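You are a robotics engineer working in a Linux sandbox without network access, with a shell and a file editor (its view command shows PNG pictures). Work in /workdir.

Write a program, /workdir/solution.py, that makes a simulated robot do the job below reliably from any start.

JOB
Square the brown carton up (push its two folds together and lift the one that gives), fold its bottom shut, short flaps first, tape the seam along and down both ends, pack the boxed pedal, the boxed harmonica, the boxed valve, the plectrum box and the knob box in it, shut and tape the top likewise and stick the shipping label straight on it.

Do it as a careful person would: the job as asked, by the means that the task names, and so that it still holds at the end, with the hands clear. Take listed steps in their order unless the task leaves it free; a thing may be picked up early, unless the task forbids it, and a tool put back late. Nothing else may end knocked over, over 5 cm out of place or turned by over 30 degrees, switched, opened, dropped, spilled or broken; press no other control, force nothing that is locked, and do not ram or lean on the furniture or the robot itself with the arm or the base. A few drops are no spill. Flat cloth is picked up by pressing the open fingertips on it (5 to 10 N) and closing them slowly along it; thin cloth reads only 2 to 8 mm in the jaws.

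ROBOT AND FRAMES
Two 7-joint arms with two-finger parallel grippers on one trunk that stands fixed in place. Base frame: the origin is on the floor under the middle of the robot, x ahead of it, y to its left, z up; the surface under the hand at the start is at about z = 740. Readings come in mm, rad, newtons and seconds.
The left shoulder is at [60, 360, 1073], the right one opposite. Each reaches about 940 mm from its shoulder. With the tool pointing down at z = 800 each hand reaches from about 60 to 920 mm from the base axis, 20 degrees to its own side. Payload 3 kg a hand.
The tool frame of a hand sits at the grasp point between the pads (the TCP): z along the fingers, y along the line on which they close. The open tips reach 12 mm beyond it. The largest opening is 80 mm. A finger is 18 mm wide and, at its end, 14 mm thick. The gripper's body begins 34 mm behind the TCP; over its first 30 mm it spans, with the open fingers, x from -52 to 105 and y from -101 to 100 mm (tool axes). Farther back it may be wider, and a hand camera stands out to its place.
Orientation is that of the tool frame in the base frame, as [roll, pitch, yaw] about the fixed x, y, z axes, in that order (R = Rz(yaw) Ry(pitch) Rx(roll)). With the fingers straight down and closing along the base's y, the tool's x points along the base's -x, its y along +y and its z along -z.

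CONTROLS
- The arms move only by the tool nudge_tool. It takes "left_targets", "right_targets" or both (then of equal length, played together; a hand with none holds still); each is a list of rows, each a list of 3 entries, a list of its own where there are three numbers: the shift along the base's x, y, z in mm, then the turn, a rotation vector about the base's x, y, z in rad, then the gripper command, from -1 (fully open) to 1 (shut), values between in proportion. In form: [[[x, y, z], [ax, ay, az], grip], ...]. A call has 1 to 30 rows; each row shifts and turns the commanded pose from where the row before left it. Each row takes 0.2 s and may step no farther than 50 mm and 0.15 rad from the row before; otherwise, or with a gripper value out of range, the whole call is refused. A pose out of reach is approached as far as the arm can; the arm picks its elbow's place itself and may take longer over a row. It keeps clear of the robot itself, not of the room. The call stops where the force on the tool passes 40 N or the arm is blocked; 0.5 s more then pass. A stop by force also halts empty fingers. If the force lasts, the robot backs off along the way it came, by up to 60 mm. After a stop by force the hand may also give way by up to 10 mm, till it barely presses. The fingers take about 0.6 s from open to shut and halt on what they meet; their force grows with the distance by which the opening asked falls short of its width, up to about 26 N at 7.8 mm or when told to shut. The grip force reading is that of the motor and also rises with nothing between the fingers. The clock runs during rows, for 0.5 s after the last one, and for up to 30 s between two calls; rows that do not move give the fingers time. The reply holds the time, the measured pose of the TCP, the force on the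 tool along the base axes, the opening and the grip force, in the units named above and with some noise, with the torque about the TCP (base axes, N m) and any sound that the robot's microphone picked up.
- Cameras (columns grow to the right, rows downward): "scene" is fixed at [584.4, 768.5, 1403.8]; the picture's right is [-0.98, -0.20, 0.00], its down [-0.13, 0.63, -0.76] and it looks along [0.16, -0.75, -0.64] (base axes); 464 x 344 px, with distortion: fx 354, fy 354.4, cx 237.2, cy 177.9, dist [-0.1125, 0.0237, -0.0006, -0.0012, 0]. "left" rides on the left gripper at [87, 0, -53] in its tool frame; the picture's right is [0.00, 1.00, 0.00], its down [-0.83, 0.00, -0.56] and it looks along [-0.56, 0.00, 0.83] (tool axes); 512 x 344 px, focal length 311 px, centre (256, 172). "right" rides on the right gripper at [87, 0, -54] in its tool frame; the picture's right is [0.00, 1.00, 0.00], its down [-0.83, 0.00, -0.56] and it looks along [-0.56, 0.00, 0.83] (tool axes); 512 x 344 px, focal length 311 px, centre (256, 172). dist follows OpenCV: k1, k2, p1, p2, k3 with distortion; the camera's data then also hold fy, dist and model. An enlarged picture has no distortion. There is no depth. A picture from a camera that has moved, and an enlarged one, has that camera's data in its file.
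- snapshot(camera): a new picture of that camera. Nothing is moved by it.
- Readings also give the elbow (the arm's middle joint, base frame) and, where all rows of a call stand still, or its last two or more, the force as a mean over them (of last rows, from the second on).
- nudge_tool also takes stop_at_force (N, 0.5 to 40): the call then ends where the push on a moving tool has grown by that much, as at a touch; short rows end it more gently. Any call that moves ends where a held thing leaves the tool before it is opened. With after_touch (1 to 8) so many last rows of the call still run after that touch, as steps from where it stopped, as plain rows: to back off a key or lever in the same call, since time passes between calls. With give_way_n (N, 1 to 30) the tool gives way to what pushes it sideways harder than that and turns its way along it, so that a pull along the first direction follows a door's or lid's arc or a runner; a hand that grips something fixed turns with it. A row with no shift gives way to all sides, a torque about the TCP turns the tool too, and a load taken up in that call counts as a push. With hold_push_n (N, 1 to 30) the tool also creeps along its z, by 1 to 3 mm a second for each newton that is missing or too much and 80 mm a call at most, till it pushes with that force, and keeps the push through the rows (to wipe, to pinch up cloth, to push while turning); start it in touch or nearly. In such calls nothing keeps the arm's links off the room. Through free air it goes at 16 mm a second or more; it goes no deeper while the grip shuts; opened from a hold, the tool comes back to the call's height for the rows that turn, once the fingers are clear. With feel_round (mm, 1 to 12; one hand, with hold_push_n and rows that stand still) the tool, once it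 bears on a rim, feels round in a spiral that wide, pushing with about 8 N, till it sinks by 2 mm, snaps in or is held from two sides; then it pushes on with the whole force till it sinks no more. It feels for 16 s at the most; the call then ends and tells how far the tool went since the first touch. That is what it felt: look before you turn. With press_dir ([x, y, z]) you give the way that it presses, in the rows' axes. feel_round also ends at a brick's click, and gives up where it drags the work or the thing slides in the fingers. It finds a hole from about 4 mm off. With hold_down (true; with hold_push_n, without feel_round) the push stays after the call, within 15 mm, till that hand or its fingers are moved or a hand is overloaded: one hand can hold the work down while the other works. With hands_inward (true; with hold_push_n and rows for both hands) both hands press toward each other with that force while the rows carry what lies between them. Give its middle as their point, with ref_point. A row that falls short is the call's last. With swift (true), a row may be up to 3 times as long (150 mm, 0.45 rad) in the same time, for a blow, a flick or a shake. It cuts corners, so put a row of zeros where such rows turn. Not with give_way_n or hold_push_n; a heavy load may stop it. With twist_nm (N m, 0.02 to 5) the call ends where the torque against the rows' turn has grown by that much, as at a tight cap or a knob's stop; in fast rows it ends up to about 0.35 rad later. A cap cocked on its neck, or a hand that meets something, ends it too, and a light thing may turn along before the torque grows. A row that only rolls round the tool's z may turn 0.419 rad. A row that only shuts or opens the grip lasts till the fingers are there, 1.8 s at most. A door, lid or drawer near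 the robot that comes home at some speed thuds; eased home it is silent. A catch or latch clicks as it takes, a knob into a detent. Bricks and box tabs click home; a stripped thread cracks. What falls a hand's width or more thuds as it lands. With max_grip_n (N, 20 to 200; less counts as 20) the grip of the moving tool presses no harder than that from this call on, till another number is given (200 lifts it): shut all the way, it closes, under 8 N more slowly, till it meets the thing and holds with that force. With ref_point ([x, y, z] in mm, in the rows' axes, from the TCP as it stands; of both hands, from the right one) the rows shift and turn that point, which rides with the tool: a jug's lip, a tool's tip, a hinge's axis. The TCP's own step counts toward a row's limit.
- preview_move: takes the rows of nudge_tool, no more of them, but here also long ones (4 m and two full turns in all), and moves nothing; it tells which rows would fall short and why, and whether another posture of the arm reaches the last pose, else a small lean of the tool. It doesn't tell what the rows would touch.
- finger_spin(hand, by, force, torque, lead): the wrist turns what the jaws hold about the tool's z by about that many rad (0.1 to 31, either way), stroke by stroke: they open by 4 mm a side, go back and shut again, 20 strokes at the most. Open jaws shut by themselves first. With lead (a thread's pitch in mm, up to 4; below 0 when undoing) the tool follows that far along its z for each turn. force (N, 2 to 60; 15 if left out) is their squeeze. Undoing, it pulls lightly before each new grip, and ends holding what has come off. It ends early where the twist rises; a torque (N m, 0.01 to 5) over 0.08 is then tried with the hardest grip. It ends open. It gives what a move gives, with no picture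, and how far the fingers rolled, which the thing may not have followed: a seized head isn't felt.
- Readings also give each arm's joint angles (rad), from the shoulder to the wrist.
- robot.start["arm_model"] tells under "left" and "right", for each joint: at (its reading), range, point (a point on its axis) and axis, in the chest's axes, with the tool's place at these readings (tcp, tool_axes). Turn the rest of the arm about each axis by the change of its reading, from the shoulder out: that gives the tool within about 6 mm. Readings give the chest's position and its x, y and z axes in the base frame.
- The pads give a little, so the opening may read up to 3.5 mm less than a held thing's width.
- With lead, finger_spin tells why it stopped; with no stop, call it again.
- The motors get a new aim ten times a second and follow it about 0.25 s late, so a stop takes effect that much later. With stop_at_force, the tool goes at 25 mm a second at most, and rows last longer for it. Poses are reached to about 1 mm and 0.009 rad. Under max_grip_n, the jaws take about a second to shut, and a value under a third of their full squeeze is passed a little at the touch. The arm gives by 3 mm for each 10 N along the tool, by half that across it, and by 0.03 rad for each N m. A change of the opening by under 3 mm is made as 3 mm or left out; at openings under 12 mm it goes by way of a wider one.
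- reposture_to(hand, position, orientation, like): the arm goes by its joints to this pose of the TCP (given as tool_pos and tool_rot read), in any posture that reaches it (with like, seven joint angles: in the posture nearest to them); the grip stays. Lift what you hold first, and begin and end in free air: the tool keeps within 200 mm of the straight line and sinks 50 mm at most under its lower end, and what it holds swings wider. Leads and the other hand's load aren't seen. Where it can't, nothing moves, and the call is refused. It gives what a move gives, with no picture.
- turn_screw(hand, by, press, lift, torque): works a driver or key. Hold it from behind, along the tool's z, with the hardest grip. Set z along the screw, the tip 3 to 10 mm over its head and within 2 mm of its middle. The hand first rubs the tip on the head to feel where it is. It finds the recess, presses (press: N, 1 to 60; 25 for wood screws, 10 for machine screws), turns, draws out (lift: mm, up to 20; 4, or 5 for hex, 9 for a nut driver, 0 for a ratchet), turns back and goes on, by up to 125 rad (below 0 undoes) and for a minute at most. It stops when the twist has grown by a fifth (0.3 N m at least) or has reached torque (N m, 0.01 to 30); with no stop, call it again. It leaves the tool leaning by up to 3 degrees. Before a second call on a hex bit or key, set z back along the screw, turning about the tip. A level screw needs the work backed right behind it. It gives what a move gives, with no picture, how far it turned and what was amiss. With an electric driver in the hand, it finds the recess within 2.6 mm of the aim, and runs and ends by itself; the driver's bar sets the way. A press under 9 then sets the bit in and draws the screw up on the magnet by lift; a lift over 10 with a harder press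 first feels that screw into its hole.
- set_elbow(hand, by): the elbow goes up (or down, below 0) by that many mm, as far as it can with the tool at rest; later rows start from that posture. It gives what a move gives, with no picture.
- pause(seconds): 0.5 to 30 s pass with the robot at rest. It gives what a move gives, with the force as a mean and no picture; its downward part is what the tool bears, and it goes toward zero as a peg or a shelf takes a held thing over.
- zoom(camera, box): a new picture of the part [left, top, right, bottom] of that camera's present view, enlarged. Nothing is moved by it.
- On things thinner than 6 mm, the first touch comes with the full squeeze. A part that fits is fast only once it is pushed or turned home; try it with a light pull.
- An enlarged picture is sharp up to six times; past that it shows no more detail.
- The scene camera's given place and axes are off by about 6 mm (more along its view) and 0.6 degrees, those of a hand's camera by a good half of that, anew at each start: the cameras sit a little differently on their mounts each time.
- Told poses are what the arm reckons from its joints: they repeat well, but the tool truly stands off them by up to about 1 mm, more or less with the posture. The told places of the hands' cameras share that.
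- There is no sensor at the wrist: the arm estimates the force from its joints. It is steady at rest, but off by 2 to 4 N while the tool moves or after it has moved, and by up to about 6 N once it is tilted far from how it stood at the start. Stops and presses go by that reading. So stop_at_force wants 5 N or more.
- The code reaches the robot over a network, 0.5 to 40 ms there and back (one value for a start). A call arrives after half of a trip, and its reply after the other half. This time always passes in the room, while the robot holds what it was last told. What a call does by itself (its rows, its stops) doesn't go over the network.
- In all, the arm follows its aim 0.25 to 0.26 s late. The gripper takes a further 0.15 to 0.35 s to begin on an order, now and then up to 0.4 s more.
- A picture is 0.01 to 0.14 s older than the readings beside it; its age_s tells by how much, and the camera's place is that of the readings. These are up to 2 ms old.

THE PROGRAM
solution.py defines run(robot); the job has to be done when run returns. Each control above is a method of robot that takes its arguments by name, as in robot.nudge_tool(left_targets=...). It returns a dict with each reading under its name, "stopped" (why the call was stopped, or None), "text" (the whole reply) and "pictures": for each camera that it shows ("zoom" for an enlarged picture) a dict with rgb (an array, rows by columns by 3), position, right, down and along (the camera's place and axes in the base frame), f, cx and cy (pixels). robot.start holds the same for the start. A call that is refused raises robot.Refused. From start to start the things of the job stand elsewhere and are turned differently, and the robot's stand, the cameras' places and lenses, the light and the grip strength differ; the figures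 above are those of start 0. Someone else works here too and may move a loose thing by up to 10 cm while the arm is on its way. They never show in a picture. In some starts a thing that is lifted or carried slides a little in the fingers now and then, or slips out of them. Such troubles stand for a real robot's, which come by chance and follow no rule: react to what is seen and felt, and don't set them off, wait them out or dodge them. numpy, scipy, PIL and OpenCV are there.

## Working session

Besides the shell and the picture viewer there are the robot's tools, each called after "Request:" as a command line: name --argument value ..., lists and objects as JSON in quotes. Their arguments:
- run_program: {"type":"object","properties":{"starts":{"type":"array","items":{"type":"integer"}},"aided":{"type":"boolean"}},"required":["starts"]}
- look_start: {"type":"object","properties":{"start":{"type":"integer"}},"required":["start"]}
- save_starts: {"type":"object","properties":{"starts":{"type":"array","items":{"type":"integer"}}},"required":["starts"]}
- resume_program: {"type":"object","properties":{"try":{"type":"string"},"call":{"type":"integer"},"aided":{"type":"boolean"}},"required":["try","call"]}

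Start 0 reads:
time_s: 0.0
left_tool_pos: [476.2, 300.0, 995.1]
left_tool_rot: [3.141, 0.0, 3.141]
left_force: [0.0, 0.0, 0.0]
left_wrist_torque: [0.0, 0.0, 0.0]
left_opening: 80.0
left_finger_force: 0.1
left_joint angles: [0.065, -0.278, 0.08, 2.587, 0.03, 0.833, 0.12]
left_elbow: [52.1, 354.1, 1399.0]
right_tool_pos: [650.9, -208.6, 1035.0]
right_tool_rot: [3.142, 0.002, 3.14]
right_force: [0.0, 0.0, 0.0]
right_wrist_torque: [0.0, 0.0, 0.0]
right_opening: 80.0
right_finger_force: 0.1
right_joint angles: [0.176, 0.216, 0.079, 1.881, -0.019, 1.042, 0.265]
right_elbow: [205.0, -326.9, 1364.0]
chest position: [-0.0, 0.1, 1073.1]
chest axes: [[1.0, 0.0, 0.0], [0.0, 1.0, 0.0], [0.0, 0.0, 1.0]]
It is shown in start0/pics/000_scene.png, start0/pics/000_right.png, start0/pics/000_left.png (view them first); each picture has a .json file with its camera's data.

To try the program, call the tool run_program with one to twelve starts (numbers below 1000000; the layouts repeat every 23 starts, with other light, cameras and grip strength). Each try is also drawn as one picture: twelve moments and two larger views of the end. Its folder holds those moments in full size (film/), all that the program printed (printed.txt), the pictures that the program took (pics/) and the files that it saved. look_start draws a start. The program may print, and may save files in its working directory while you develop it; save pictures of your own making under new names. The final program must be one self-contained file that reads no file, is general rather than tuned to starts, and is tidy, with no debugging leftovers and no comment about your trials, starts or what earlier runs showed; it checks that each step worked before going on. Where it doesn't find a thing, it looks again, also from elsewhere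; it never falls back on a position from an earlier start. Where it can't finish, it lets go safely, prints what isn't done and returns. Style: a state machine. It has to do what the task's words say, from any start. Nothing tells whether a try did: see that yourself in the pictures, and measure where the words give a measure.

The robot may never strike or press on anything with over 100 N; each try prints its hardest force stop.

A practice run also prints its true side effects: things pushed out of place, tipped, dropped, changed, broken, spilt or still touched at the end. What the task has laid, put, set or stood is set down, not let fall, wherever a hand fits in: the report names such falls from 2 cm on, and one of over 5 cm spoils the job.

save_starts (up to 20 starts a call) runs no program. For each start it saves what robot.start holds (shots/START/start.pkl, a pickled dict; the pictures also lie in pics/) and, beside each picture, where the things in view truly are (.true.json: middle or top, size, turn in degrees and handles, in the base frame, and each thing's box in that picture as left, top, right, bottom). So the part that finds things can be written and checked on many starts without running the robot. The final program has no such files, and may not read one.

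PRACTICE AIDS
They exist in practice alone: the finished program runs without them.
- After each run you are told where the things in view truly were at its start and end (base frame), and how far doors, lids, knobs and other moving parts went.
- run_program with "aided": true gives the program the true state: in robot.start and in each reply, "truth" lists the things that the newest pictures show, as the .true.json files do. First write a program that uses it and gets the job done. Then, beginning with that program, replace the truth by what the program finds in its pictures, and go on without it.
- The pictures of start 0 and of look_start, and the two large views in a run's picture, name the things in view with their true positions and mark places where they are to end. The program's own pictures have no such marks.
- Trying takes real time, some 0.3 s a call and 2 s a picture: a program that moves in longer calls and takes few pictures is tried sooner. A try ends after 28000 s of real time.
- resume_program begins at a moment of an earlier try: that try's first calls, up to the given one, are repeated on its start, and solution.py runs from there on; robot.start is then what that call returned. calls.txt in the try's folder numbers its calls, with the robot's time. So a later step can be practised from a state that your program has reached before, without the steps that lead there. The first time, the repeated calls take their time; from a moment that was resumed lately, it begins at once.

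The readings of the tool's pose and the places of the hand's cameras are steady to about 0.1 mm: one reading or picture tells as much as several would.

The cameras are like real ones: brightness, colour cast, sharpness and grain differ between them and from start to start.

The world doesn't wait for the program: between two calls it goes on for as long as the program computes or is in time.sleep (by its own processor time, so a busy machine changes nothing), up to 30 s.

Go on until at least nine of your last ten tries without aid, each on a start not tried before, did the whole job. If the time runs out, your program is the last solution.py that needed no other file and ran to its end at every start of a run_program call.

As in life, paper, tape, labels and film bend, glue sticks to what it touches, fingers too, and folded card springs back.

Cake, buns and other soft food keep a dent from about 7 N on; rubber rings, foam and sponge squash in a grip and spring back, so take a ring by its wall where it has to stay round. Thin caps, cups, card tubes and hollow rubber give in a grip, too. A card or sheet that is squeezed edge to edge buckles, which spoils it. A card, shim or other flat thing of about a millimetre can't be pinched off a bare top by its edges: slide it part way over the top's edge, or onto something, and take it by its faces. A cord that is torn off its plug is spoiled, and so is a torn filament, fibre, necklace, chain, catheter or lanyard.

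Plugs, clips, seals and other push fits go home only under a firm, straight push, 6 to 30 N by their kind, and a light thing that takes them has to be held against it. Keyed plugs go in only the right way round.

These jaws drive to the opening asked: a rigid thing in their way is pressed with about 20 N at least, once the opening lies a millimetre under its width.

```bash
cd /workdir; ls -laR . | head -50; nproc; free -g; python3 -V; for f in start0/pics/*.json; do echo $f; cat $f; echo; done
```

```text
.:
total 16
drwxr-xr-x  4 agent agent 4096 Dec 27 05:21 .
drwxr-xr-x 22 root  root  4096 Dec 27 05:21 ..
drwxr-xr-x  2 agent agent 4096 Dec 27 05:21 pics
drwxr-xr-x  3 agent agent 4096 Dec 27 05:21 start0

./pics:
total 8
drwxr-xr-x 2 agent agent 4096 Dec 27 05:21 .
drwxr-xr-x 4 agent agent 4096 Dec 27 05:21 ..

./start0:
total 12
drwxr-xr-x 3 agent agent 4096 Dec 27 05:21 .
drwxr-xr-x 4 agent agent 4096 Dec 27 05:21 ..
drwxr-xr-x 2 agent agent 4096 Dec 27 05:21 pics

./start0/pics:
total 764
drwxr-xr-x 2 agent agent   4096 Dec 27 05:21 .
drwxr-xr-x 3 agent agent   4096 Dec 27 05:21 ..
-rw-r--r-- 1 agent agent    194 Jan  1  1970 000_left.json
-rw-r--r-- 1 agent agent 254094 Jan  1  1970 000_left.png
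-rw-r--r-- 1 agent agent    190 Jan  1  1970 000_right.json
-rw-r--r-- 1 agent agent 213815 Jan  1  1970 000_right.png
-rw-r--r-- 1 agent agent    277 Jan  1  1970 000_scene.json
-rw-r--r-- 1 agent agent 283736 Jan  1  1970 000_scene.png
2
               total        used        free      shared  buff/cache   available
Mem:               3           0           3           0           0           3
Swap:              0           0           0
Python 3.13.15
start0/pics/000_left.json
{"position": [389.9, 300.6, 1048.2], "right": [-0.0002, 1.0, 0.0014], "down": [0.8262, -0.0006, 0.5635], "along": [0.5635, 0.0013, -0.8262], "f": 310.6, "cx": 256.0, "cy": 172.0, "age_s": 0.041}
start0/pics/000_right.json
{"position": [563.8, -208.9, 1088.3], "right": [0.0003, 1.0, 0.0014], "down": [0.826, -0.001, 0.5638], "along": [0.5638, 0.001, -0.826], "f": 310.6, "cx": 256.0, "cy": 172.0, "age_s": 0.016}
start0/pics/000_scene.json
{"position": [584.4, 768.5, 1403.8], "right": [-0.9792, -0.2029, 0.0], "down": [-0.1308, 0.6313, -0.7645], "along": [0.1551, -0.7486, -0.6447], "f": 354.0, "cx": 237.2, "cy": 177.9, "fy": 354.4, "dist": [-0.1125, 0.0237, -0.0006, -0.0012, 0], "model": "radial", "age_s": 0.026}
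```

View /workdir/start0/pics/000_scene.png

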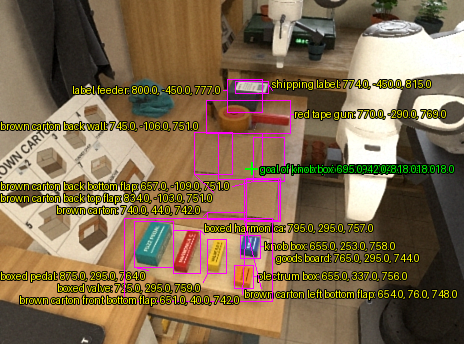

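View /workdir/start0/pics/000_right.png

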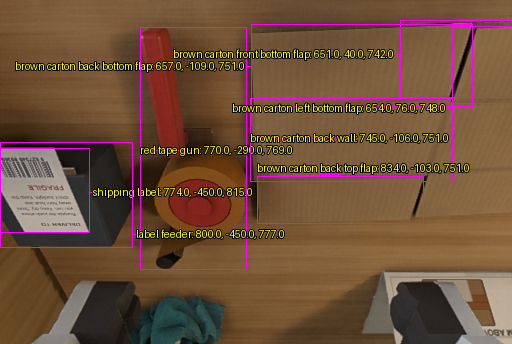

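View /workdir/start0/pics/000_left.png

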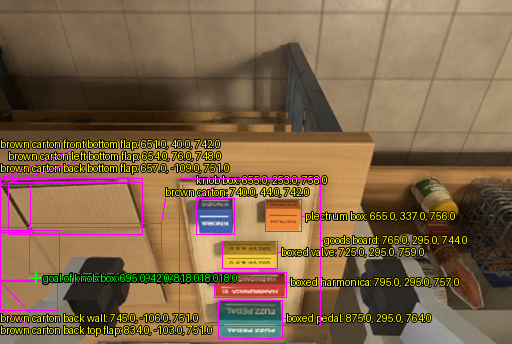

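Request:
save_starts --starts '[0,1,2,3,4,5,6,7,8,9,10,11,12,13,14,15,16,17,18,19]'

```text
shots/0: start.pkl, pics/000_scene.true.json, pics/000_right.true.json, pics/000_left.true.json
shots/1: start.pkl, pics/000_scene.true.json, pics/000_right.true.json, pics/000_left.true.json
shots/2: start.pkl, pics/000_scene.true.json, pics/000_right.true.json, pics/000_left.true.json
shots/3: start.pkl, pics/000_scene.true.json, pics/000_right.true.json, pics/000_left.true.json
shots/4: start.pkl, pics/000_scene.true.json, pics/000_right.true.json, pics/000_left.true.json
shots/5: start.pkl, pics/000_scene.true.json, pics/000_right.true.json, pics/000_left.true.json
shots/6: start.pkl, pics/000_scene.true.json, pics/000_right.true.json, pics/000_left.true.json
shots/7: start.pkl, pics/000_scene.true.json, pics/000_right.true.json, pics/000_left.true.json
shots/8: start.pkl, pics/000_scene.true.json, pics/000_right.true.json, pics/000_left.true.json
shots/9: start.pkl, pics/000_scene.true.json, pics/000_right.true.json, pics/000_left.true.json
shots/10: start.pkl, pics/000_scene.true.json, pics/000_right.true.json, pics/000_left.true.json
shots/11: start.pkl, pics/000_scene.true.json, pics/000_right.true.json, pics/000_left.true.json
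shots/12: start.pkl, pics/000_scene.true.json, pics/000_right.true.json, pics/000_left.true.json
shots/13: start.pkl, pics/000_scene.true.json, pics/000_right.true.json, pics/000_left.true.json
shots/14: start.pkl, pics/000_scene.true.json, pics/000_right.true.json, pics/000_left.true.json
shots/15: start.pkl, pics/000_scene.true.json, pics/000_right.true.json, pics/000_left.true.json
shots/16: start.pkl, pics/000_scene.true.json, pics/000_right.true.json, pics/000_left.true.json
shots/17: start.pkl, pics/000_scene.true.json, pics/000_right.true.json, pics/000_left.true.json
shots/18: start.pkl, pics/000_scene.true.json, pics/000_right.true.json, pics/000_left.true.json
shots/19: start.pkl, pics/000_scene.true.json, pics/000_right.true.json, pics/000_left.true.json
```

```bash
cd /workdir; ls shots/0 shots/0/pics; cat shots/0/pics/000_scene.true.json | python3 -m json.tool --compact; echo; python3 -c "
import pickle
d=pickle.load(open('shots/0/start.pkl','rb'))
for k,v in d.items():
    if k=='pictures':
        for c,p in v.items(): print(c,{a:(b.shape if hasattr(b,'shape') and a=='rgb' else b) for a,b in p.items()})
    else: print(k,v)
"; pip list 2>/dev/null
```

```text
shots/0:
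pics
start.pkl

shots/0/pics:
000_left.json
000_left.png
000_left.true.json
000_right.json
000_right.png
000_right.true.json
000_scene.json
000_scene.png
000_scene.true.json
{"time_s":0.0,"things":[{"name":"brown carton","centre":[740.0,44.0,742.0],"size":[220.0,101.0,4.0],"yaw":-88.0,"tilt":0,"foot_top_z":[740.0,743.0],"box":[207,212,246,219]},{"name":"boxed pedal","centre":[875.0,295.0,764.0],"size":[100.0,50.0,36.0],"yaw":-90.0,"tilt":0,"foot_top_z":[746.0,782.0],"box":[134,221,173,267]},{"name":"brown carton inside","top":[695.0,42.0,818.0],"size":[208.0,138.0],"yaw":-88.0},{"name":"boxed harmonica","centre":[795.0,295.0,757.0],"size":[105.0,30.0,22.0],"yaw":-90.0,"tilt":0,"foot_top_z":[746.0,768.0],"box":[173,230,200,273]},{"name":"boxed valve","centre":[725.0,295.0,759.0],"size":[72.0,26.0,26.0],"yaw":-90.0,"tilt":0,"foot_top_z":[746.0,772.0],"box":[207,239,226,273]},{"name":"plectrum box","centre":[655.0,337.0,756.0],"size":[42.0,36.0,20.0],"yaw":-90.0,"tilt":0,"foot_top_z":[746.0,766.0],"box":[234,265,253,288]},{"name":"knob box","centre":[655.0,253.0,758.0],"size":[42.0,40.0,24.0],"yaw":-90.0,"tilt":0,"foot_top_z":[746.0,770.0],"box":[240,235,260,258]},{"name":"shipping label","centre":[774.0,-450.0,815.0],"size":[76.0,114.0,0.0],"yaw":-90.0,"tilt":0,"foot_top_z":[814.0,816.0],"box":[235,81,268,93]},{"name":"brown carton back bottom flap","centre":[657.0,-109.0,751.0],"handles":[[628.0,-146.0,751.0]],"moves":"turns","axis":[0.04,-1.0,0.0],"pivot":[695.0,-108.0,751.0],"now":0.0,"shut_open":[90.0,0.0],"box":[253,137,284,181]},{"name":"red tape gun","centre":[770.0,-290.0,769.0],"size":[307.0,125.0,58.0],"yaw":0.0,"tilt":0,"foot_top_z":[740.0,798.0],"handles":[[676.0,-307.0,769.0]],"box":[206,100,290,133]},{"name":"brown carton back wall","centre":[745.0,-106.0,751.0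],"moves":"turns","axis":[-1.0,-0.04,0.0],"pivot":[750.0,-216.0,749.0],"now":178.0,"shut_open":[90.0,0.0],"box":[218,133,262,179]},{"name":"brown carton back top flap","centre":[834.0,-103.0,751.0],"handles":[[864.0,-102.0,751.0]],"moves":"turns","axis":[-0.04,1.0,0.0],"pivot":[796.0,-104.0,751.0],"now":0.0,"shut_open":[90.0,0.0],"box":[194,132,232,174]},{"name":"brown carton left bottom flap","centre":[654.0,76.0,748.0],"handles":[[625.0,51.0,749.0]],"moves":"turns","axis":[0.04,-1.0,0.03],"pivot":[692.0,77.0,748.0],"now":0.0,"shut_open":[90.0,0.0],"box":[244,179,278,220]},{"name":"goods board","centre":[765.0,295.0,744.0],"size":[170.0,310.0,9.0],"yaw":-90.0,"tilt":0,"foot_top_z":[740.0,749.0],"box":[124,218,272,301]},{"name":"brown carton front bottom flap","centre":[651.0,40.0,742.0],"handles":[[620.0,75.0,742.0]],"moves":"turns","axis":[-0.04,1.0,0.0],"pivot":[689.0,42.0,742.0],"now":0.0,"shut_open":[90.0,0.0],"box":[246,178,280,221]},{"name":"label feeder","centre":[800.0,-450.0,777.0],"size":[120.0,118.0,75.0],"yaw":-90.0,"tilt":0,"foot_top_z":[740.0,815.0],"box":[227,79,262,112]}]}

stopped None
text time_s: 0.0
left_tool_pos: [476.2, 300.0, 995.1]
left_tool_rot: [3.141, 0.0, 3.141]
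left_force: [0.0, 0.0, 0.0]
left_wrist_torque: [0.0, 0.0, 0.0]
left_opening: 80.0
left_finger_force: 0.1
left_joint angles: [0.065, -0.278, 0.08, 2.587, 0.03, 0.833, 0.12]
left_elbow: [52.1, 354.1, 1399.0]
right_tool_pos: [650.9, -208.6, 1035.0]
right_tool_rot: [3.142, 0.002, 3.14]
right_force: [0.0, 0.0, 0.0]
right_wrist_torque: [0.0, 0.0, 0.0]
right_opening: 80.0
right_finger_force: 0.1
right_joint angles: [0.176, 0.216, 0.079, 1.881, -0.019, 1.042, 0.265]
right_elbow: [205.0, -326.9, 1364.0]
chest position: [-0.0, 0.1, 1073.1]
chest axes: [[1.0, 0.0, 0.0], [0.0, 1.0, 0.0], [0.0, 0.0, 1.0]]
time_s 0.0
left_tool_pos [476.2, 300.0, 995.1]
left_tool_rot [3.141, 0.0, 3.141]
left_force [0.0, 0.0, 0.0]
left_wrist_torque [0.0, 0.0, 0.0]
left_opening 80.0
left_finger_force 0.1
left_joint angles [0.065, -0.278, 0.08, 2.587, 0.03, 0.833, 0.12]
left_elbow [52.1, 354.1, 1399.0]
right_tool_pos [650.9, -208.6, 1035.0]
right_tool_rot [3.142, 0.002, 3.14]
right_force [0.0, 0.0, 0.0]
right_wrist_torque [0.0, 0.0, 0.0]
right_opening 80.0
right_finger_force 0.1
right_joint angles [0.176, 0.216, 0.079, 1.881, -0.019, 1.042, 0.265]
right_elbow [205.0, -326.9, 1364.0]
chest position [-0.0, 0.1, 1073.1]
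chest axes [[1.0, 0.0, 0.0], [0.0, 1.0, 0.0], [0.0, 0.0, 1.0]]
scene {'position': array([ 584.4,  768.5, 1403.8]), 'right': array([-0.9792, -0.2029,  0.    ]), 'down': array([-0.1308,  0.6313, -0.7645]), 'along': array([ 0.1551, -0.7486, -0.6447]), 'f': 354.0, 'cx': 237.2, 'cy': 177.9, 'fy': 354.4, 'dist': array([-0.1125,  0.0237, -0.0006, -0.0012,  0.    ]), 'model': 'radial', 'age_s': 0.026, 'rgb': (344, 464, 3)}
right {'position': array([ 563.8, -208.9, 1088.3]), 'right': array([3.0e-04, 1.0e+00, 1.4e-03]), 'down': array([ 0.826 , -0.001 ,  0.5638]), 'along': array([ 0.5638,  0.001 , -0.826 ]), 'f': 310.6, 'cx': 256.0, 'cy': 172.0, 'age_s': 0.016, 'rgb': (344, 512, 3)}
left {'position': array([ 389.9,  300.6, 1048.2]), 'right': array([-2.0e-04,  1.0e+00,  1.4e-03]), 'down': array([ 8.262e-01, -6.000e-04,  5.635e-01]), 'along': array([ 0.5635,  0.0013, -0.8262]), 'f': 310.6, 'cx': 256.0, 'cy': 172.0, 'age_s': 0.041, 'rgb': (344, 512, 3)}
arm_model {'left': {'at': [0.0637, -0.27786, 0.08011, 2.58658, 0.02932, 0.83182, 0.12025], 'range': [[-2.86234, 2.86234], [-1.72788, 1.72788], [-2.86234, 2.86234], [0.10472, 3.03687], [-2.86234, 2.86234], [-0.57596, 3.12414], [-3.64774, 2.07694]], 'point': [[60.0, 360.0, 0.0], [60.0, 360.0, 0.0], [-26.5, 365.5, 303.9], [52.0, 353.9, 326.4], [388.7, 310.6, 128.9], [388.7, 310.6, 128.9], [476.1, 299.9, 22.0]], 'axis': [[0.0, 0.0, -1.0], [0.0637, 0.998, 0.0], [0.2738, -0.0175, -0.9616], [0.1403, 0.9899, 0.0219], [-0.7341, 0.0891, 0.6732], [0.1208, 0.9927, 0.0003], [-0.0005, -0.0002, 1.0]], 'slides': [False, False, False, False, False, False, False], 'tcp': [476.1, 300.0, -78.0], 'tool_axes': [[-1.0, 0.0008, -0.0005], [0.0008, 1.0, 0.0002], [0.0005, 0.0002, -1.0]]}, 'right': {'at': [0.1768, 0.21712, 0.07906, 1.88181, -0.01955, 1.04214, 0.26494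], 'range': [[-2.86234, 2.86234], [-1.72788, 1.72788], [-2.86234, 2.86234], [0.10472, 3.03687], [-2.86234, 2.86234], [-0.57596, 3.12414], [-3.64774, 2.07694]], 'point': [[60.0, -360.0, 0.0], [60.0, -360.0, 0.0], [127.0, -348.0, 308.6], [204.9, -327.5, 290.9], [565.7, -231.7, 168.9], [565.7, -231.7, 168.9], [650.8, -208.7, 62.0]], 'axis': [[0.0, 0.0, 1.0], [-0.1759, 0.9844, 0.0], [0.212, 0.0379, 0.9765], [-0.2512, 0.9678, 0.017], [0.8342, 0.2254, -0.5033], [-0.2608, 0.9654, 0.0001], [0.0012, 0.0004, -1.0]], 'slides': [False, False, False, False, False, False, False], 'tcp': [650.9, -208.6, -38.0], 'tool_axes': [[-1.0, 0.0011, -0.0012], [0.0011, 1.0, 0.0004], [0.0012, 0.0004, -1.0]]}}
```

Request:
save_starts --starts '[20,21,22,23,24,25,26,27,28,29,30,31,32,33,34,35,36,37,38,39]'

```text
shots/20: start.pkl, pics/000_scene.true.json, pics/000_right.true.json, pics/000_left.true.json
shots/21: start.pkl, pics/000_scene.true.json, pics/000_right.true.json, pics/000_left.true.json
shots/22: start.pkl, pics/000_scene.true.json, pics/000_right.true.json, pics/000_left.true.json
shots/23: start.pkl, pics/000_scene.true.json, pics/000_right.true.json, pics/000_left.true.json
shots/24: start.pkl, pics/000_scene.true.json, pics/000_right.true.json, pics/000_left.true.json
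shots/25: start.pkl, pics/000_scene.true.json, pics/000_right.true.json, pics/000_left.true.json
shots/26: start.pkl, pics/000_scene.true.json, pics/000_right.true.json, pics/000_left.true.json
shots/27: start.pkl, pics/000_scene.true.json, pics/000_right.true.json, pics/000_left.true.json
shots/28: start.pkl, pics/000_scene.true.json, pics/000_right.true.json, pics/000_left.true.json
shots/29: start.pkl, pics/000_scene.true.json, pics/000_right.true.json, pics/000_left.true.json
shots/30: start.pkl, pics/000_scene.true.json, pics/000_right.true.json, pics/000_left.true.json
shots/31: start.pkl, pics/000_scene.true.json, pics/000_right.true.json, pics/000_left.true.json
shots/32: start.pkl, pics/000_scene.true.json, pics/000_right.true.json, pics/000_left.true.json
shots/33: start.pkl, pics/000_scene.true.json, pics/000_right.true.json, pics/000_left.true.json
shots/34: start.pkl, pics/000_scene.true.json, pics/000_right.true.json, pics/000_left.true.json
shots/35: start.pkl, pics/000_scene.true.json, pics/000_right.true.json, pics/000_left.true.json
shots/36: start.pkl, pics/000_scene.true.json, pics/000_right.true.json, pics/000_left.true.json
shots/37: start.pkl, pics/000_scene.true.json, pics/000_right.true.json, pics/000_left.true.json
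shots/38: start.pkl, pics/000_scene.true.json, pics/000_right.true.json, pics/000_left.true.json
shots/39: start.pkl, pics/000_scene.true.json, pics/000_right.true.json, pics/000_left.true.json
```

```bash
cd /workdir; mkdir -p tmp; python3 -c "
import json,glob,pickle
for s in range(40):
    T={}
    for c in ['scene','left','right']:
        for t in json.load(open(f'shots/{s}/pics/000_{c}.true.json'))['things']: T[t['name']]=t
    d=pickle.load(open(f'shots/{s}/start.pkl','rb'))
    print(s, d['left_tool_pos'], d['right_tool_pos'], d['chest position'], d['pictures']['scene']['position'])
    print('   ',' | '.join(f\"{n.replace('brown ','').replace('boxed ','')} {[int(a) for a in t['centre']]} {t['yaw']:.0f}\" for n,t in T.items() if 'size' in t and 'centre' in t))
    if s<6: print('   ',[ (n,t['size']) for n,t in T.items() if 'size' in t])
"
python3 -c "
import pickle,cv2,numpy as np
for k in range(2):
  rows=[]
  for s in range(k*4,k*4+4):
    d=pickle.load(open(f'shots/{s}/start.pkl','rb'))
    rows.append(np.hstack([d['pictures'][c]['rgb'] for c in ['scene','right','left']]))
  cv2.imwrite(f'tmp/m{k}.png',np.vstack(rows)[:,:,::-1])
"
```

```text
0 [476.2, 300.0, 995.1] [650.9, -208.6, 1035.0] [-0.0, 0.1, 1073.1] [ 584.4  768.5 1403.8]
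    carton [740, 44, 742] -88 | pedal [875, 295, 764] -90 | harmonica [795, 295, 757] -90 | valve [725, 295, 759] -90 | plectrum box [655, 337, 756] -90 | knob box [655, 253, 758] -90 | shipping label [774, -450, 815] -90 | red tape gun [770, -290, 769] 0 | goods board [765, 295, 744] -90 | label feeder [800, -450, 777] -90
    [('brown carton', [220.0, 101.0, 4.0]), ('boxed pedal', [100.0, 50.0, 36.0]), ('brown carton inside', [208.0, 138.0]), ('boxed harmonica', [105.0, 30.0, 22.0]), ('boxed valve', [72.0, 26.0, 26.0]), ('plectrum box', [42.0, 36.0, 20.0]), ('knob box', [42.0, 40.0, 24.0]), ('shipping label', [76.0, 114.0, 0.0]), ('red tape gun', [307.0, 125.0, 58.0]), ('goods board', [170.0, 310.0, 9.0]), ('label feeder', [120.0, 118.0, 75.0])]
1 [500.2, 332.2, 978.6] [569.3, -199.4, 1007.6] [-0.2, 0.0, 1073.0] [ 581.6  617.3 1551.2]
    carton [715, 24, 742] -79 | pedal [586, 286, 764] 84 | harmonica [666, 279, 757] 84 | valve [736, 272, 759] 84 | plectrum box [801, 223, 756] 84 | knob box [809, 307, 758] 84 | shipping label [743, -506, 815] -74 | goods board [696, 276, 744] 84 | red tape gun [701, -331, 769] 0
    [('brown carton', [220.0, 101.0, 4.0]), ('boxed pedal', [100.0, 50.0, 36.0]), ('brown carton inside', [208.0, 138.0]), ('boxed harmonica', [105.0, 30.0, 22.0]), ('boxed valve', [72.0, 26.0, 26.0]), ('plectrum box', [42.0, 36.0, 20.0]), ('knob box', [42.0, 40.0, 24.0]), ('shipping label', [76.0, 114.0, 0.0]), ('goods board', [170.0, 310.0, 9.0]), ('red tape gun', [307.0, 125.0, 58.0])]
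2 [499.5, 323.8, 1031.9] [597.4, -218.0, 1043.0] [0.0, -0.2, 1073.0] [ 629.3  622.2 1570.3]
    carton [693, 17, 742] -94 | pedal [816, 240, 764] -92 | harmonica [736, 242, 757] -92 | valve [666, 244, 759] -92 | plectrum box [597, 288, 756] -92 | knob box [595, 204, 758] -92 | shipping label [707, -494, 815] -104 | red tape gun [685, -330, 769] 3 | goods board [706, 243, 744] -92
    [('brown carton', [220.0, 101.0, 4.0]), ('boxed pedal', [100.0, 50.0, 36.0]), ('brown carton inside', [208.0, 138.0]), ('boxed harmonica', [105.0, 30.0, 22.0]), ('boxed valve', [72.0, 26.0, 26.0]), ('plectrum box', [42.0, 36.0, 20.0]), ('knob box', [42.0, 40.0, 24.0]), ('shipping label', [76.0, 114.0, 0.0]), ('red tape gun', [307.0, 125.0, 58.0]), ('goods board', [170.0, 310.0, 9.0])]
3 [493.1, 301.8, 1067.2] [478.4, -80.3, 983.4] [0.1, 0.0, 1072.9] [ 327.5 1029.1 1534. ]
    carton [696, 43, 742] -82 | pedal [825, 295, 764] -90 | harmonica [745, 295, 757] -90 | valve [675, 295, 759] -90 | plectrum box [605, 337, 756] -90 | knob box [605, 253, 758] -90 | red tape gun [713, -282, 769] -2 | goods board [715, 295, 744] -90
    [('brown carton', [220.0, 101.0, 4.0]), ('boxed pedal', [100.0, 50.0, 36.0]), ('brown carton inside', [208.0, 138.0]), ('boxed harmonica', [105.0, 30.0, 22.0]), ('boxed valve', [72.0, 26.0, 26.0]), ('plectrum box', [42.0, 36.0, 20.0]), ('knob box', [42.0, 40.0, 24.0]), ('red tape gun', [307.0, 125.0, 58.0]), ('goods board', [170.0, 310.0, 9.0])]
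4 [405.3, 380.0, 1011.7] [593.5, -104.9, 1084.9] [-0.0, -0.0, 1072.9] [ 582.2  867.1 1410.5]
    carton [722, 151, 742] -97 | pedal [809, 396, 764] -88 | harmonica [729, 393, 757] -88 | valve [659, 391, 759] -88 | plectrum box [588, 430, 756] -88 | knob box [591, 346, 758] -88 | shipping label [667, -343, 815] -102 | red tape gun [715, -184, 769] -6 | goods board [699, 392, 744] -88 | label feeder [693, -348, 777] -102
    [('brown carton', [220.0, 101.0, 4.0]), ('boxed pedal', [100.0, 50.0, 36.0]), ('brown carton inside', [208.0, 138.0]), ('boxed harmonica', [105.0, 30.0, 22.0]), ('boxed valve', [72.0, 26.0, 26.0]), ('plectrum box', [42.0, 36.0, 20.0]), ('knob box', [42.0, 40.0, 24.0]), ('shipping label', [76.0, 114.0, 0.0]), ('red tape gun', [307.0, 125.0, 58.0]), ('goods board', [170.0, 310.0, 9.0]), ('label feeder', [120.0, 118.0, 75.0])]
5 [467.2, 308.9, 1014.3] [517.5, -153.5, 1058.8] [-0.1, -0.0, 1073.1] [ 594.7  710.3 1485.8]
    carton [732, 76, 742] -89 | pedal [836, 298, 764] -88 | harmonica [756, 296, 757] -88 | valve [686, 294, 759] -88 | plectrum box [615, 334, 756] -88 | knob box [618, 250, 758] -88 | shipping label [743, -442, 815] -109 | red tape gun [683, -280, 769] 0 | goods board [726, 295, 744] -88
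    [('brown carton', [220.0, 101.0, 4.0]), ('boxed pedal', [100.0, 50.0, 36.0]), ('brown carton inside', [208.0, 138.0]), ('boxed harmonica', [105.0, 30.0, 22.0]), ('boxed valve', [72.0, 26.0, 26.0]), ('plectrum box', [42.0, 36.0, 20.0]), ('knob box', [42.0, 40.0, 24.0]), ('shipping label', [76.0, 114.0, 0.0]), ('red tape gun', [307.0, 125.0, 58.0]), ('goods board', [170.0, 310.0, 9.0])]
6 [529.3, 280.5, 984.6] [511.5, -113.0, 1010.5] [-0.0, 0.0, 1073.1] [ 468.7 -669.2 1674.3]
    carton [669, 11, 742] -89 | pedal [645, 253, 764] 89 | harmonica [725, 251, 757] 89 | valve [795, 249, 759] 89 | plectrum box [864, 205, 756] 89 | knob box [866, 289, 758] 89 | shipping label [779, -499, 815] -107 | goods board [755, 250, 744] 89 | red tape gun [682, -344, 769] 2
7 [601.9, 331.9, 1060.2] [523.9, -135.5, 1002.1] [-0.1, 0.1, 1073.0] [ 255.5 -839.7 1379.7]
    carton [693, 1, 742] -73 | pedal [836, 237, 764] -94 | harmonica [756, 242, 757] -94 | valve [686, 247, 759] -94 | plectrum box [619, 293, 756] -94 | knob box [614, 209, 758] -94 | shipping label [719, -514, 815] -81 | goods board [726, 244, 744] -94
8 [601.3, 342.4, 1051.5] [479.5, -73.3, 1038.5] [-0.1, 0.1, 1072.9] [-156.4 -913.  1561.3]
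    carton [745, 68, 742] -89 | pedal [830, 284, 764] -92 | harmonica [750, 286, 757] -92 | valve [680, 288, 759] -92 | plectrum box [612, 332, 756] -92 | knob box [609, 248, 758] -92 | shipping label [680, -459, 815] -105 | goods board [720, 287, 744] -92
9 [403.6, 380.3, 1083.5] [517.8, -80.3, 1009.5] [0.0, 0.2, 1073.0] [ 399.8  534.4 1694.8]
    carton [693, 145, 742] -82 | pedal [851, 386, 764] -94 | harmonica [772, 391, 757] -94 | valve [702, 396, 759] -94 | plectrum box [635, 442, 756] -94 | knob box [629, 358, 758] -94 | shipping label [760, -341, 815] -90 | red tape gun [705, -175, 769] -10 | label feeder [786, -341, 777] -90
10 [550.8, 424.7, 985.6] [534.9, -173.5, 984.0] [-0.1, -0.0, 1073.1] [ 595.3  565.7 1653.3]
    carton [655, 58, 742] -83 | pedal [629, 279, 764] 103 | harmonica [707, 296, 757] 103 | valve [775, 312, 759] 103 | plectrum box [853, 286, 756] 103 | knob box [834, 368, 758] 103 | shipping label [688, -456, 815] -96 | red tape gun [681, -283, 769] 0 | goods board [736, 303, 744] 103
11 [451.4, 312.0, 1013.9] [579.0, -119.1, 1017.4] [-0.1, 0.1, 1073.1] [ 607.   828.3 1412. ]
    carton [740, 96, 742] -90 | pedal [858, 344, 764] -91 | harmonica [778, 345, 757] -91 | valve [708, 346, 759] -91 | plectrum box [639, 389, 756] -91 | knob box [638, 305, 758] -91 | shipping label [745, -424, 815] -92 | red tape gun [748, -232, 769] 0 | goods board [748, 346, 744] -91
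12 [490.2, 235.7, 1027.9] [631.8, -275.6, 1005.9] [0.1, -0.1, 1072.9] [ 565.6  637.7 1474.2]
    carton [703, -59, 742] -114 | pedal [820, 224, 764] -90 | harmonica [740, 224, 757] -90 | valve [670, 223, 759] -90 | plectrum box [600, 265, 756] -90 | knob box [600, 181, 758] -90 | shipping label [724, -541, 815] -104 | red tape gun [720, -390, 769] 0 | goods board [710, 224, 744] -90
13 [494.3, 292.1, 1028.9] [622.5, -262.9, 1020.0] [0.1, 0.2, 1073.2] [ -22.9 1445.4 2285.6]
    carton [734, 6, 742] -107 | pedal [681, 239, 764] 97 | harmonica [760, 248, 757] 97 | valve [830, 257, 759] 97 | plectrum box [904, 224, 756] 97 | knob box [894, 307, 758] 97 | shipping label [704, -489, 815] -118 | red tape gun [778, -335, 769] -1 | label feeder [727, -501, 777] -118
14 [483.6, 303.9, 1060.1] [611.6, -116.0, 996.0] [-0.1, -0.1, 1072.9] [ 573.   707.1 1482. ]
    carton [700, 70, 742] -90 | pedal [655, 336, 764] 86 | harmonica [735, 329, 757] 86 | valve [805, 324, 759] 86 | plectrum box [871, 276, 756] 86 | knob box [878, 360, 758] 86 | shipping label [724, -450, 815] -90 | red tape gun [720, -290, 769] 0
15 [500.8, 336.9, 1050.8] [405.9, -61.1, 1062.6] [-0.0, -0.1, 1073.1] [ 196.2 -944.9 1785.2]
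    carton [689, 53, 742] -102 | pedal [814, 290, 764] -91 | harmonica [734, 292, 757] -91 | valve [664, 294, 759] -91 | plectrum box [595, 337, 756] -91 | knob box [593, 253, 758] -91 | shipping label [762, -440, 815] -95 | goods board [704, 293, 744] -91
16 [479.2, 200.6, 1055.2] [521.2, -152.6, 986.9] [0.1, -0.1, 1073.1] [ 165.4  886.3 2187.9]
    carton [664, -42, 742] -95 | pedal [866, 195, 764] -92 | harmonica [786, 199, 757] -92 | valve [716, 202, 759] -92 | plectrum box [648, 247, 756] -92 | knob box [644, 163, 758] -92 | shipping label [736, -565, 815] -82
17 [614.9, 323.2, 1058.1] [641.9, -197.1, 1051.9] [-0.1, 0.2, 1072.9] [ 443.3  -49.2 1852.4]
    carton [700, 20, 742] -90 | pedal [824, 274, 764] -89 | harmonica [744, 273, 757] -89 | valve [674, 273, 759] -89 | plectrum box [604, 314, 756] -89 | knob box [604, 230, 758] -89 | shipping label [724, -500, 815] -90 | red tape gun [720, -340, 769] 0 | goods board [714, 273, 744] -89
18 [544.0, 408.8, 1054.6] [557.7, -194.1, 1021.4] [0.1, 0.2, 1072.9] [ 503.1   44.  1831.9]
    carton [722, 60, 742] -96 | pedal [824, 299, 764] -88 | harmonica [744, 296, 757] -88 | valve [674, 294, 759] -88 | plectrum box [603, 334, 756] -88 | knob box [605, 250, 758] -88 | shipping label [778, -458, 815] -75 | red tape gun [727, -288, 769] 1 | goods board [714, 295, 744] -88
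19 [463.5, 397.0, 1051.2] [668.9, -173.6, 1036.9] [-0.0, 0.1, 1073.1] [ 554.5  696.9 1589.3]
    carton [728, 106, 742] -93 | pedal [837, 327, 764] -99 | harmonica [758, 340, 757] -99 | valve [689, 351, 759] -99 | plectrum box [626, 404, 756] -99 | knob box [613, 321, 758] -99 | shipping label [817, -418, 815] -68 | red tape gun [770, -240, 769] 0 | label feeder [841, -408, 777] -68 | goods board [728, 345, 744] -99
20 [627.9, 258.2, 1052.1] [554.9, -123.2, 1078.2] [0.1, 0.1, 1072.7] [   98.4 -1014.3  1741.5]
    carton [696, 12, 742] -91 | pedal [846, 236, 764] -91 | harmonica [766, 237, 757] -91 | valve [696, 238, 759] -91 | plectrum box [626, 281, 756] -91 | knob box [625, 197, 758] -91 | shipping label [664, -522, 815] -76 | goods board [736, 238, 744] -91
21 [518.7, 219.0, 984.3] [532.7, -234.4, 1043.3] [-0.1, -0.0, 1073.1] [ 475.7  364.7 1696.3]
    carton [691, -43, 742] -76 | pedal [842, 182, 764] -90 | harmonica [762, 182, 757] -90 | valve [692, 183, 759] -90 | plectrum box [622, 226, 756] -90 | knob box [621, 142, 758] -90 | shipping label [752, -567, 815] -77 | goods board [732, 183, 744] -90 | red tape gun [727, -390, 769] -6
22 [584.1, 339.6, 1015.6] [407.0, -53.7, 1065.4] [0.1, -0.0, 1073.1] [ 425.7 -592.  1677.1]
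    carton [667, 78, 742] -86 | pedal [823, 297, 764] -90 | harmonica [743, 297, 757] -90 | valve [673, 297, 759] -90 | plectrum box [603, 339, 756] -90 | knob box [604, 255, 758] -90 | shipping label [695, -448, 815] -95 | goods board [713, 297, 744] -90
23 [596.7, 343.9, 1055.9] [561.7, -201.0, 1079.5] [0.0, -0.1, 1073.2] [-354.8 1332.  2286.4]
    carton [740, 44, 742] -88 | pedal [875, 295, 764] -90 | harmonica [795, 295, 757] -90 | valve [725, 295, 759] -90 | plectrum box [655, 337, 756] -90 | knob box [655, 253, 758] -90 | shipping label [774, -450, 815] -90 | goods board [765, 295, 744] -90 | red tape gun [770, -290, 769] 0
24 [554.6, 256.2, 1050.3] [684.6, -136.3, 1048.6] [0.1, -0.1, 1072.8] [ 493.6 -849.2 1519.4]
    carton [715, 24, 742] -79 | pedal [586, 286, 764] 84 | harmonica [666, 279, 757] 84 | valve [736, 272, 759] 84 | plectrum box [801, 223, 756] 84 | knob box [809, 307, 758] 84 | shipping label [743, -506, 815] -74 | goods board [696, 276, 744] 84 | red tape gun [701, -331, 769] 0
25 [574.4, 255.0, 1054.1] [575.1, -137.2, 1013.3] [-0.1, -0.2, 1073.0] [ 636.   698.  1474.3]
    carton [693, 17, 742] -94 | pedal [816, 240, 764] -92 | harmonica [736, 242, 757] -92 | valve [666, 244, 759] -92 | plectrum box [597, 288, 756] -92 | knob box [595, 204, 758] -92 | shipping label [707, -494, 815] -104 | red tape gun [685, -330, 769] 3 | goods board [706, 243, 744] -92
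26 [537.1, 271.5, 1046.9] [642.2, -168.0, 1028.9] [0.1, 0.1, 1073.1] [  -5.1  716.2 1721.6]
    carton [696, 43, 742] -82 | pedal [825, 295, 764] -90 | harmonica [745, 295, 757] -90 | valve [675, 295, 759] -90 | plectrum box [605, 337, 756] -90 | knob box [605, 253, 758] -90 | shipping label [688, -439, 815] -102 | red tape gun [713, -282, 769] -2 | goods board [715, 295, 744] -90
27 [459.4, 360.9, 1065.2] [407.1, -51.1, 1063.4] [-0.1, -0.0, 1073.0] [ 376.3 -642.3 1565.5]
    carton [722, 151, 742] -97 | pedal [809, 396, 764] -88 | harmonica [729, 393, 757] -88 | valve [659, 391, 759] -88 | plectrum box [588, 430, 756] -88 | knob box [591, 346, 758] -88 | shipping label [667, -343, 815] -102 | goods board [699, 392, 744] -88
28 [466.8, 358.4, 985.2] [594.7, -142.7, 1037.9] [-0.2, 0.0, 1072.9] [ 252.8  840.4 1779.4]
    carton [732, 76, 742] -89 | pedal [836, 298, 764] -88 | harmonica [756, 296, 757] -88 | valve [686, 294, 759] -88 | plectrum box [615, 334, 756] -88 | knob box [618, 250, 758] -88 | shipping label [743, -442, 815] -109 | red tape gun [683, -280, 769] 0 | goods board [726, 295, 744] -88
29 [564.1, 319.9, 997.1] [520.8, -191.0, 1021.6] [0.0, -0.2, 1073.0] [ 236.7  249.1 1685.3]
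    carton [669, 11, 742] -89 | pedal [645, 253, 764] 89 | harmonica [725, 251, 757] 89 | valve [795, 249, 759] 89 | plectrum box [864, 205, 756] 89 | knob box [866, 289, 758] 89 | shipping label [779, -499, 815] -107 | goods board [755, 250, 744] 89 | red tape gun [682, -344, 769] 2
30 [590.7, 248.2, 1065.0] [602.9, -153.9, 1065.3] [0.2, 0.1, 1072.8] [   17.8 -1118.9  2144.7]
    carton [693, 1, 742] -73 | pedal [836, 237, 764] -94 | harmonica [756, 242, 757] -94 | valve [686, 247, 759] -94 | plectrum box [619, 293, 756] -94 | knob box [614, 209, 758] -94 | shipping label [719, -514, 815] -81 | goods board [726, 244, 744] -94 | red tape gun [691, -341, 769] 8
31 [444.6, 274.0, 1050.5] [666.2, -192.5, 1014.6] [0.0, 0.0, 1072.8] [ 347.2  435.1 1691.8]
    carton [745, 68, 742] -89 | pedal [830, 284, 764] -92 | harmonica [750, 286, 757] -92 | valve [680, 288, 759] -92 | plectrum box [612, 332, 756] -92 | knob box [609, 248, 758] -92 | shipping label [680, -459, 815] -105 | red tape gun [696, -277, 769] -10 | label feeder [705, -466, 777] -105
32 [423.9, 292.8, 1076.8] [675.6, -41.6, 1023.9] [0.1, -0.0, 1073.0] [ 414.4 1143.  1578. ]
    carton [693, 145, 742] -82 | pedal [851, 386, 764] -94 | harmonica [772, 391, 757] -94 | valve [702, 396, 759] -94 | plectrum box [635, 442, 756] -94 | knob box [629, 358, 758] -94 | shipping label [760, -341, 815] -90 | red tape gun [705, -175, 769] -10
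33 [578.9, 293.4, 993.5] [545.9, -148.6, 991.9] [0.0, -0.0, 1073.1] [-274.5 1091.3 1788.3]
    carton [655, 58, 742] -83 | pedal [629, 279, 764] 103 | harmonica [707, 296, 757] 103 | valve [775, 312, 759] 103 | plectrum box [853, 286, 756] 103 | knob box [834, 368, 758] 103 | shipping label [688, -456, 815] -96 | goods board [736, 303, 744] 103 | red tape gun [681, -283, 769] 0
34 [499.8, 421.5, 1032.3] [674.0, -115.3, 1034.9] [0.0, 0.1, 1073.0] [ 651.4  812.7 1445.1]
    carton [740, 96, 742] -90 | pedal [858, 344, 764] -91 | harmonica [778, 345, 757] -91 | valve [708, 346, 759] -91 | plectrum box [639, 389, 756] -91 | knob box [638, 305, 758] -91 | shipping label [745, -424, 815] -92 | red tape gun [748, -232, 769] 0 | goods board [748, 346, 744] -91
35 [621.5, 280.1, 1027.5] [553.6, -249.4, 1080.4] [0.0, 0.2, 1072.9] [ 222.6 -822.4 1468.8]
    carton [703, -59, 742] -114 | pedal [820, 224, 764] -90 | harmonica [740, 224, 757] -90 | valve [670, 223, 759] -90 | plectrum box [600, 265, 756] -90 | knob box [600, 181, 758] -90 | shipping label [724, -541, 815] -104 | goods board [710, 224, 744] -90
36 [560.1, 360.5, 1081.5] [656.8, -216.9, 1016.2] [-0.0, 0.1, 1073.1] [-115.2  913.8 2002.5]
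    carton [734, 6, 742] -107 | pedal [681, 239, 764] 97 | harmonica [760, 248, 757] 97 | valve [830, 257, 759] 97 | plectrum box [904, 224, 756] 97 | knob box [894, 307, 758] 97 | shipping label [704, -489, 815] -118 | red tape gun [778, -335, 769] -1 | label feeder [727, -501, 777] -118
37 [522.4, 377.1, 999.5] [649.9, -120.6, 1000.8] [0.2, -0.0, 1072.9] [ 517.4  601.  1590.4]
    carton [700, 70, 742] -90 | pedal [655, 336, 764] 86 | harmonica [735, 329, 757] 86 | valve [805, 324, 759] 86 | plectrum box [871, 276, 756] 86 | knob box [878, 360, 758] 86 | shipping label [724, -450, 815] -90 | red tape gun [720, -290, 769] 0
38 [483.3, 339.8, 1027.2] [619.4, -164.4, 1085.6] [0.1, 0.0, 1073.2] [ 506.8  667.5 1539.9]
    carton [689, 53, 742] -102 | pedal [814, 290, 764] -91 | harmonica [734, 292, 757] -91 | valve [664, 294, 759] -91 | plectrum box [595, 337, 756] -91 | knob box [593, 253, 758] -91 | shipping label [762, -440, 815] -95 | red tape gun [690, -287, 769] -2 | goods board [704, 293, 744] -91
39 [582.4, 193.4, 1058.9] [618.7, -246.2, 1029.1] [0.1, -0.1, 1072.9] [-384.3 1205.5 2321.2]
    carton [664, -42, 742] -95 | pedal [866, 195, 764] -92 | harmonica [786, 199, 757] -92 | valve [716, 202, 759] -92 | plectrum box [648, 247, 756] -92 | knob box [644, 163, 758] -92 | shipping label [736, -565, 815] -82 | red tape gun [711, -388, 769] -8 | goods board [756, 200, 744] -92
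```

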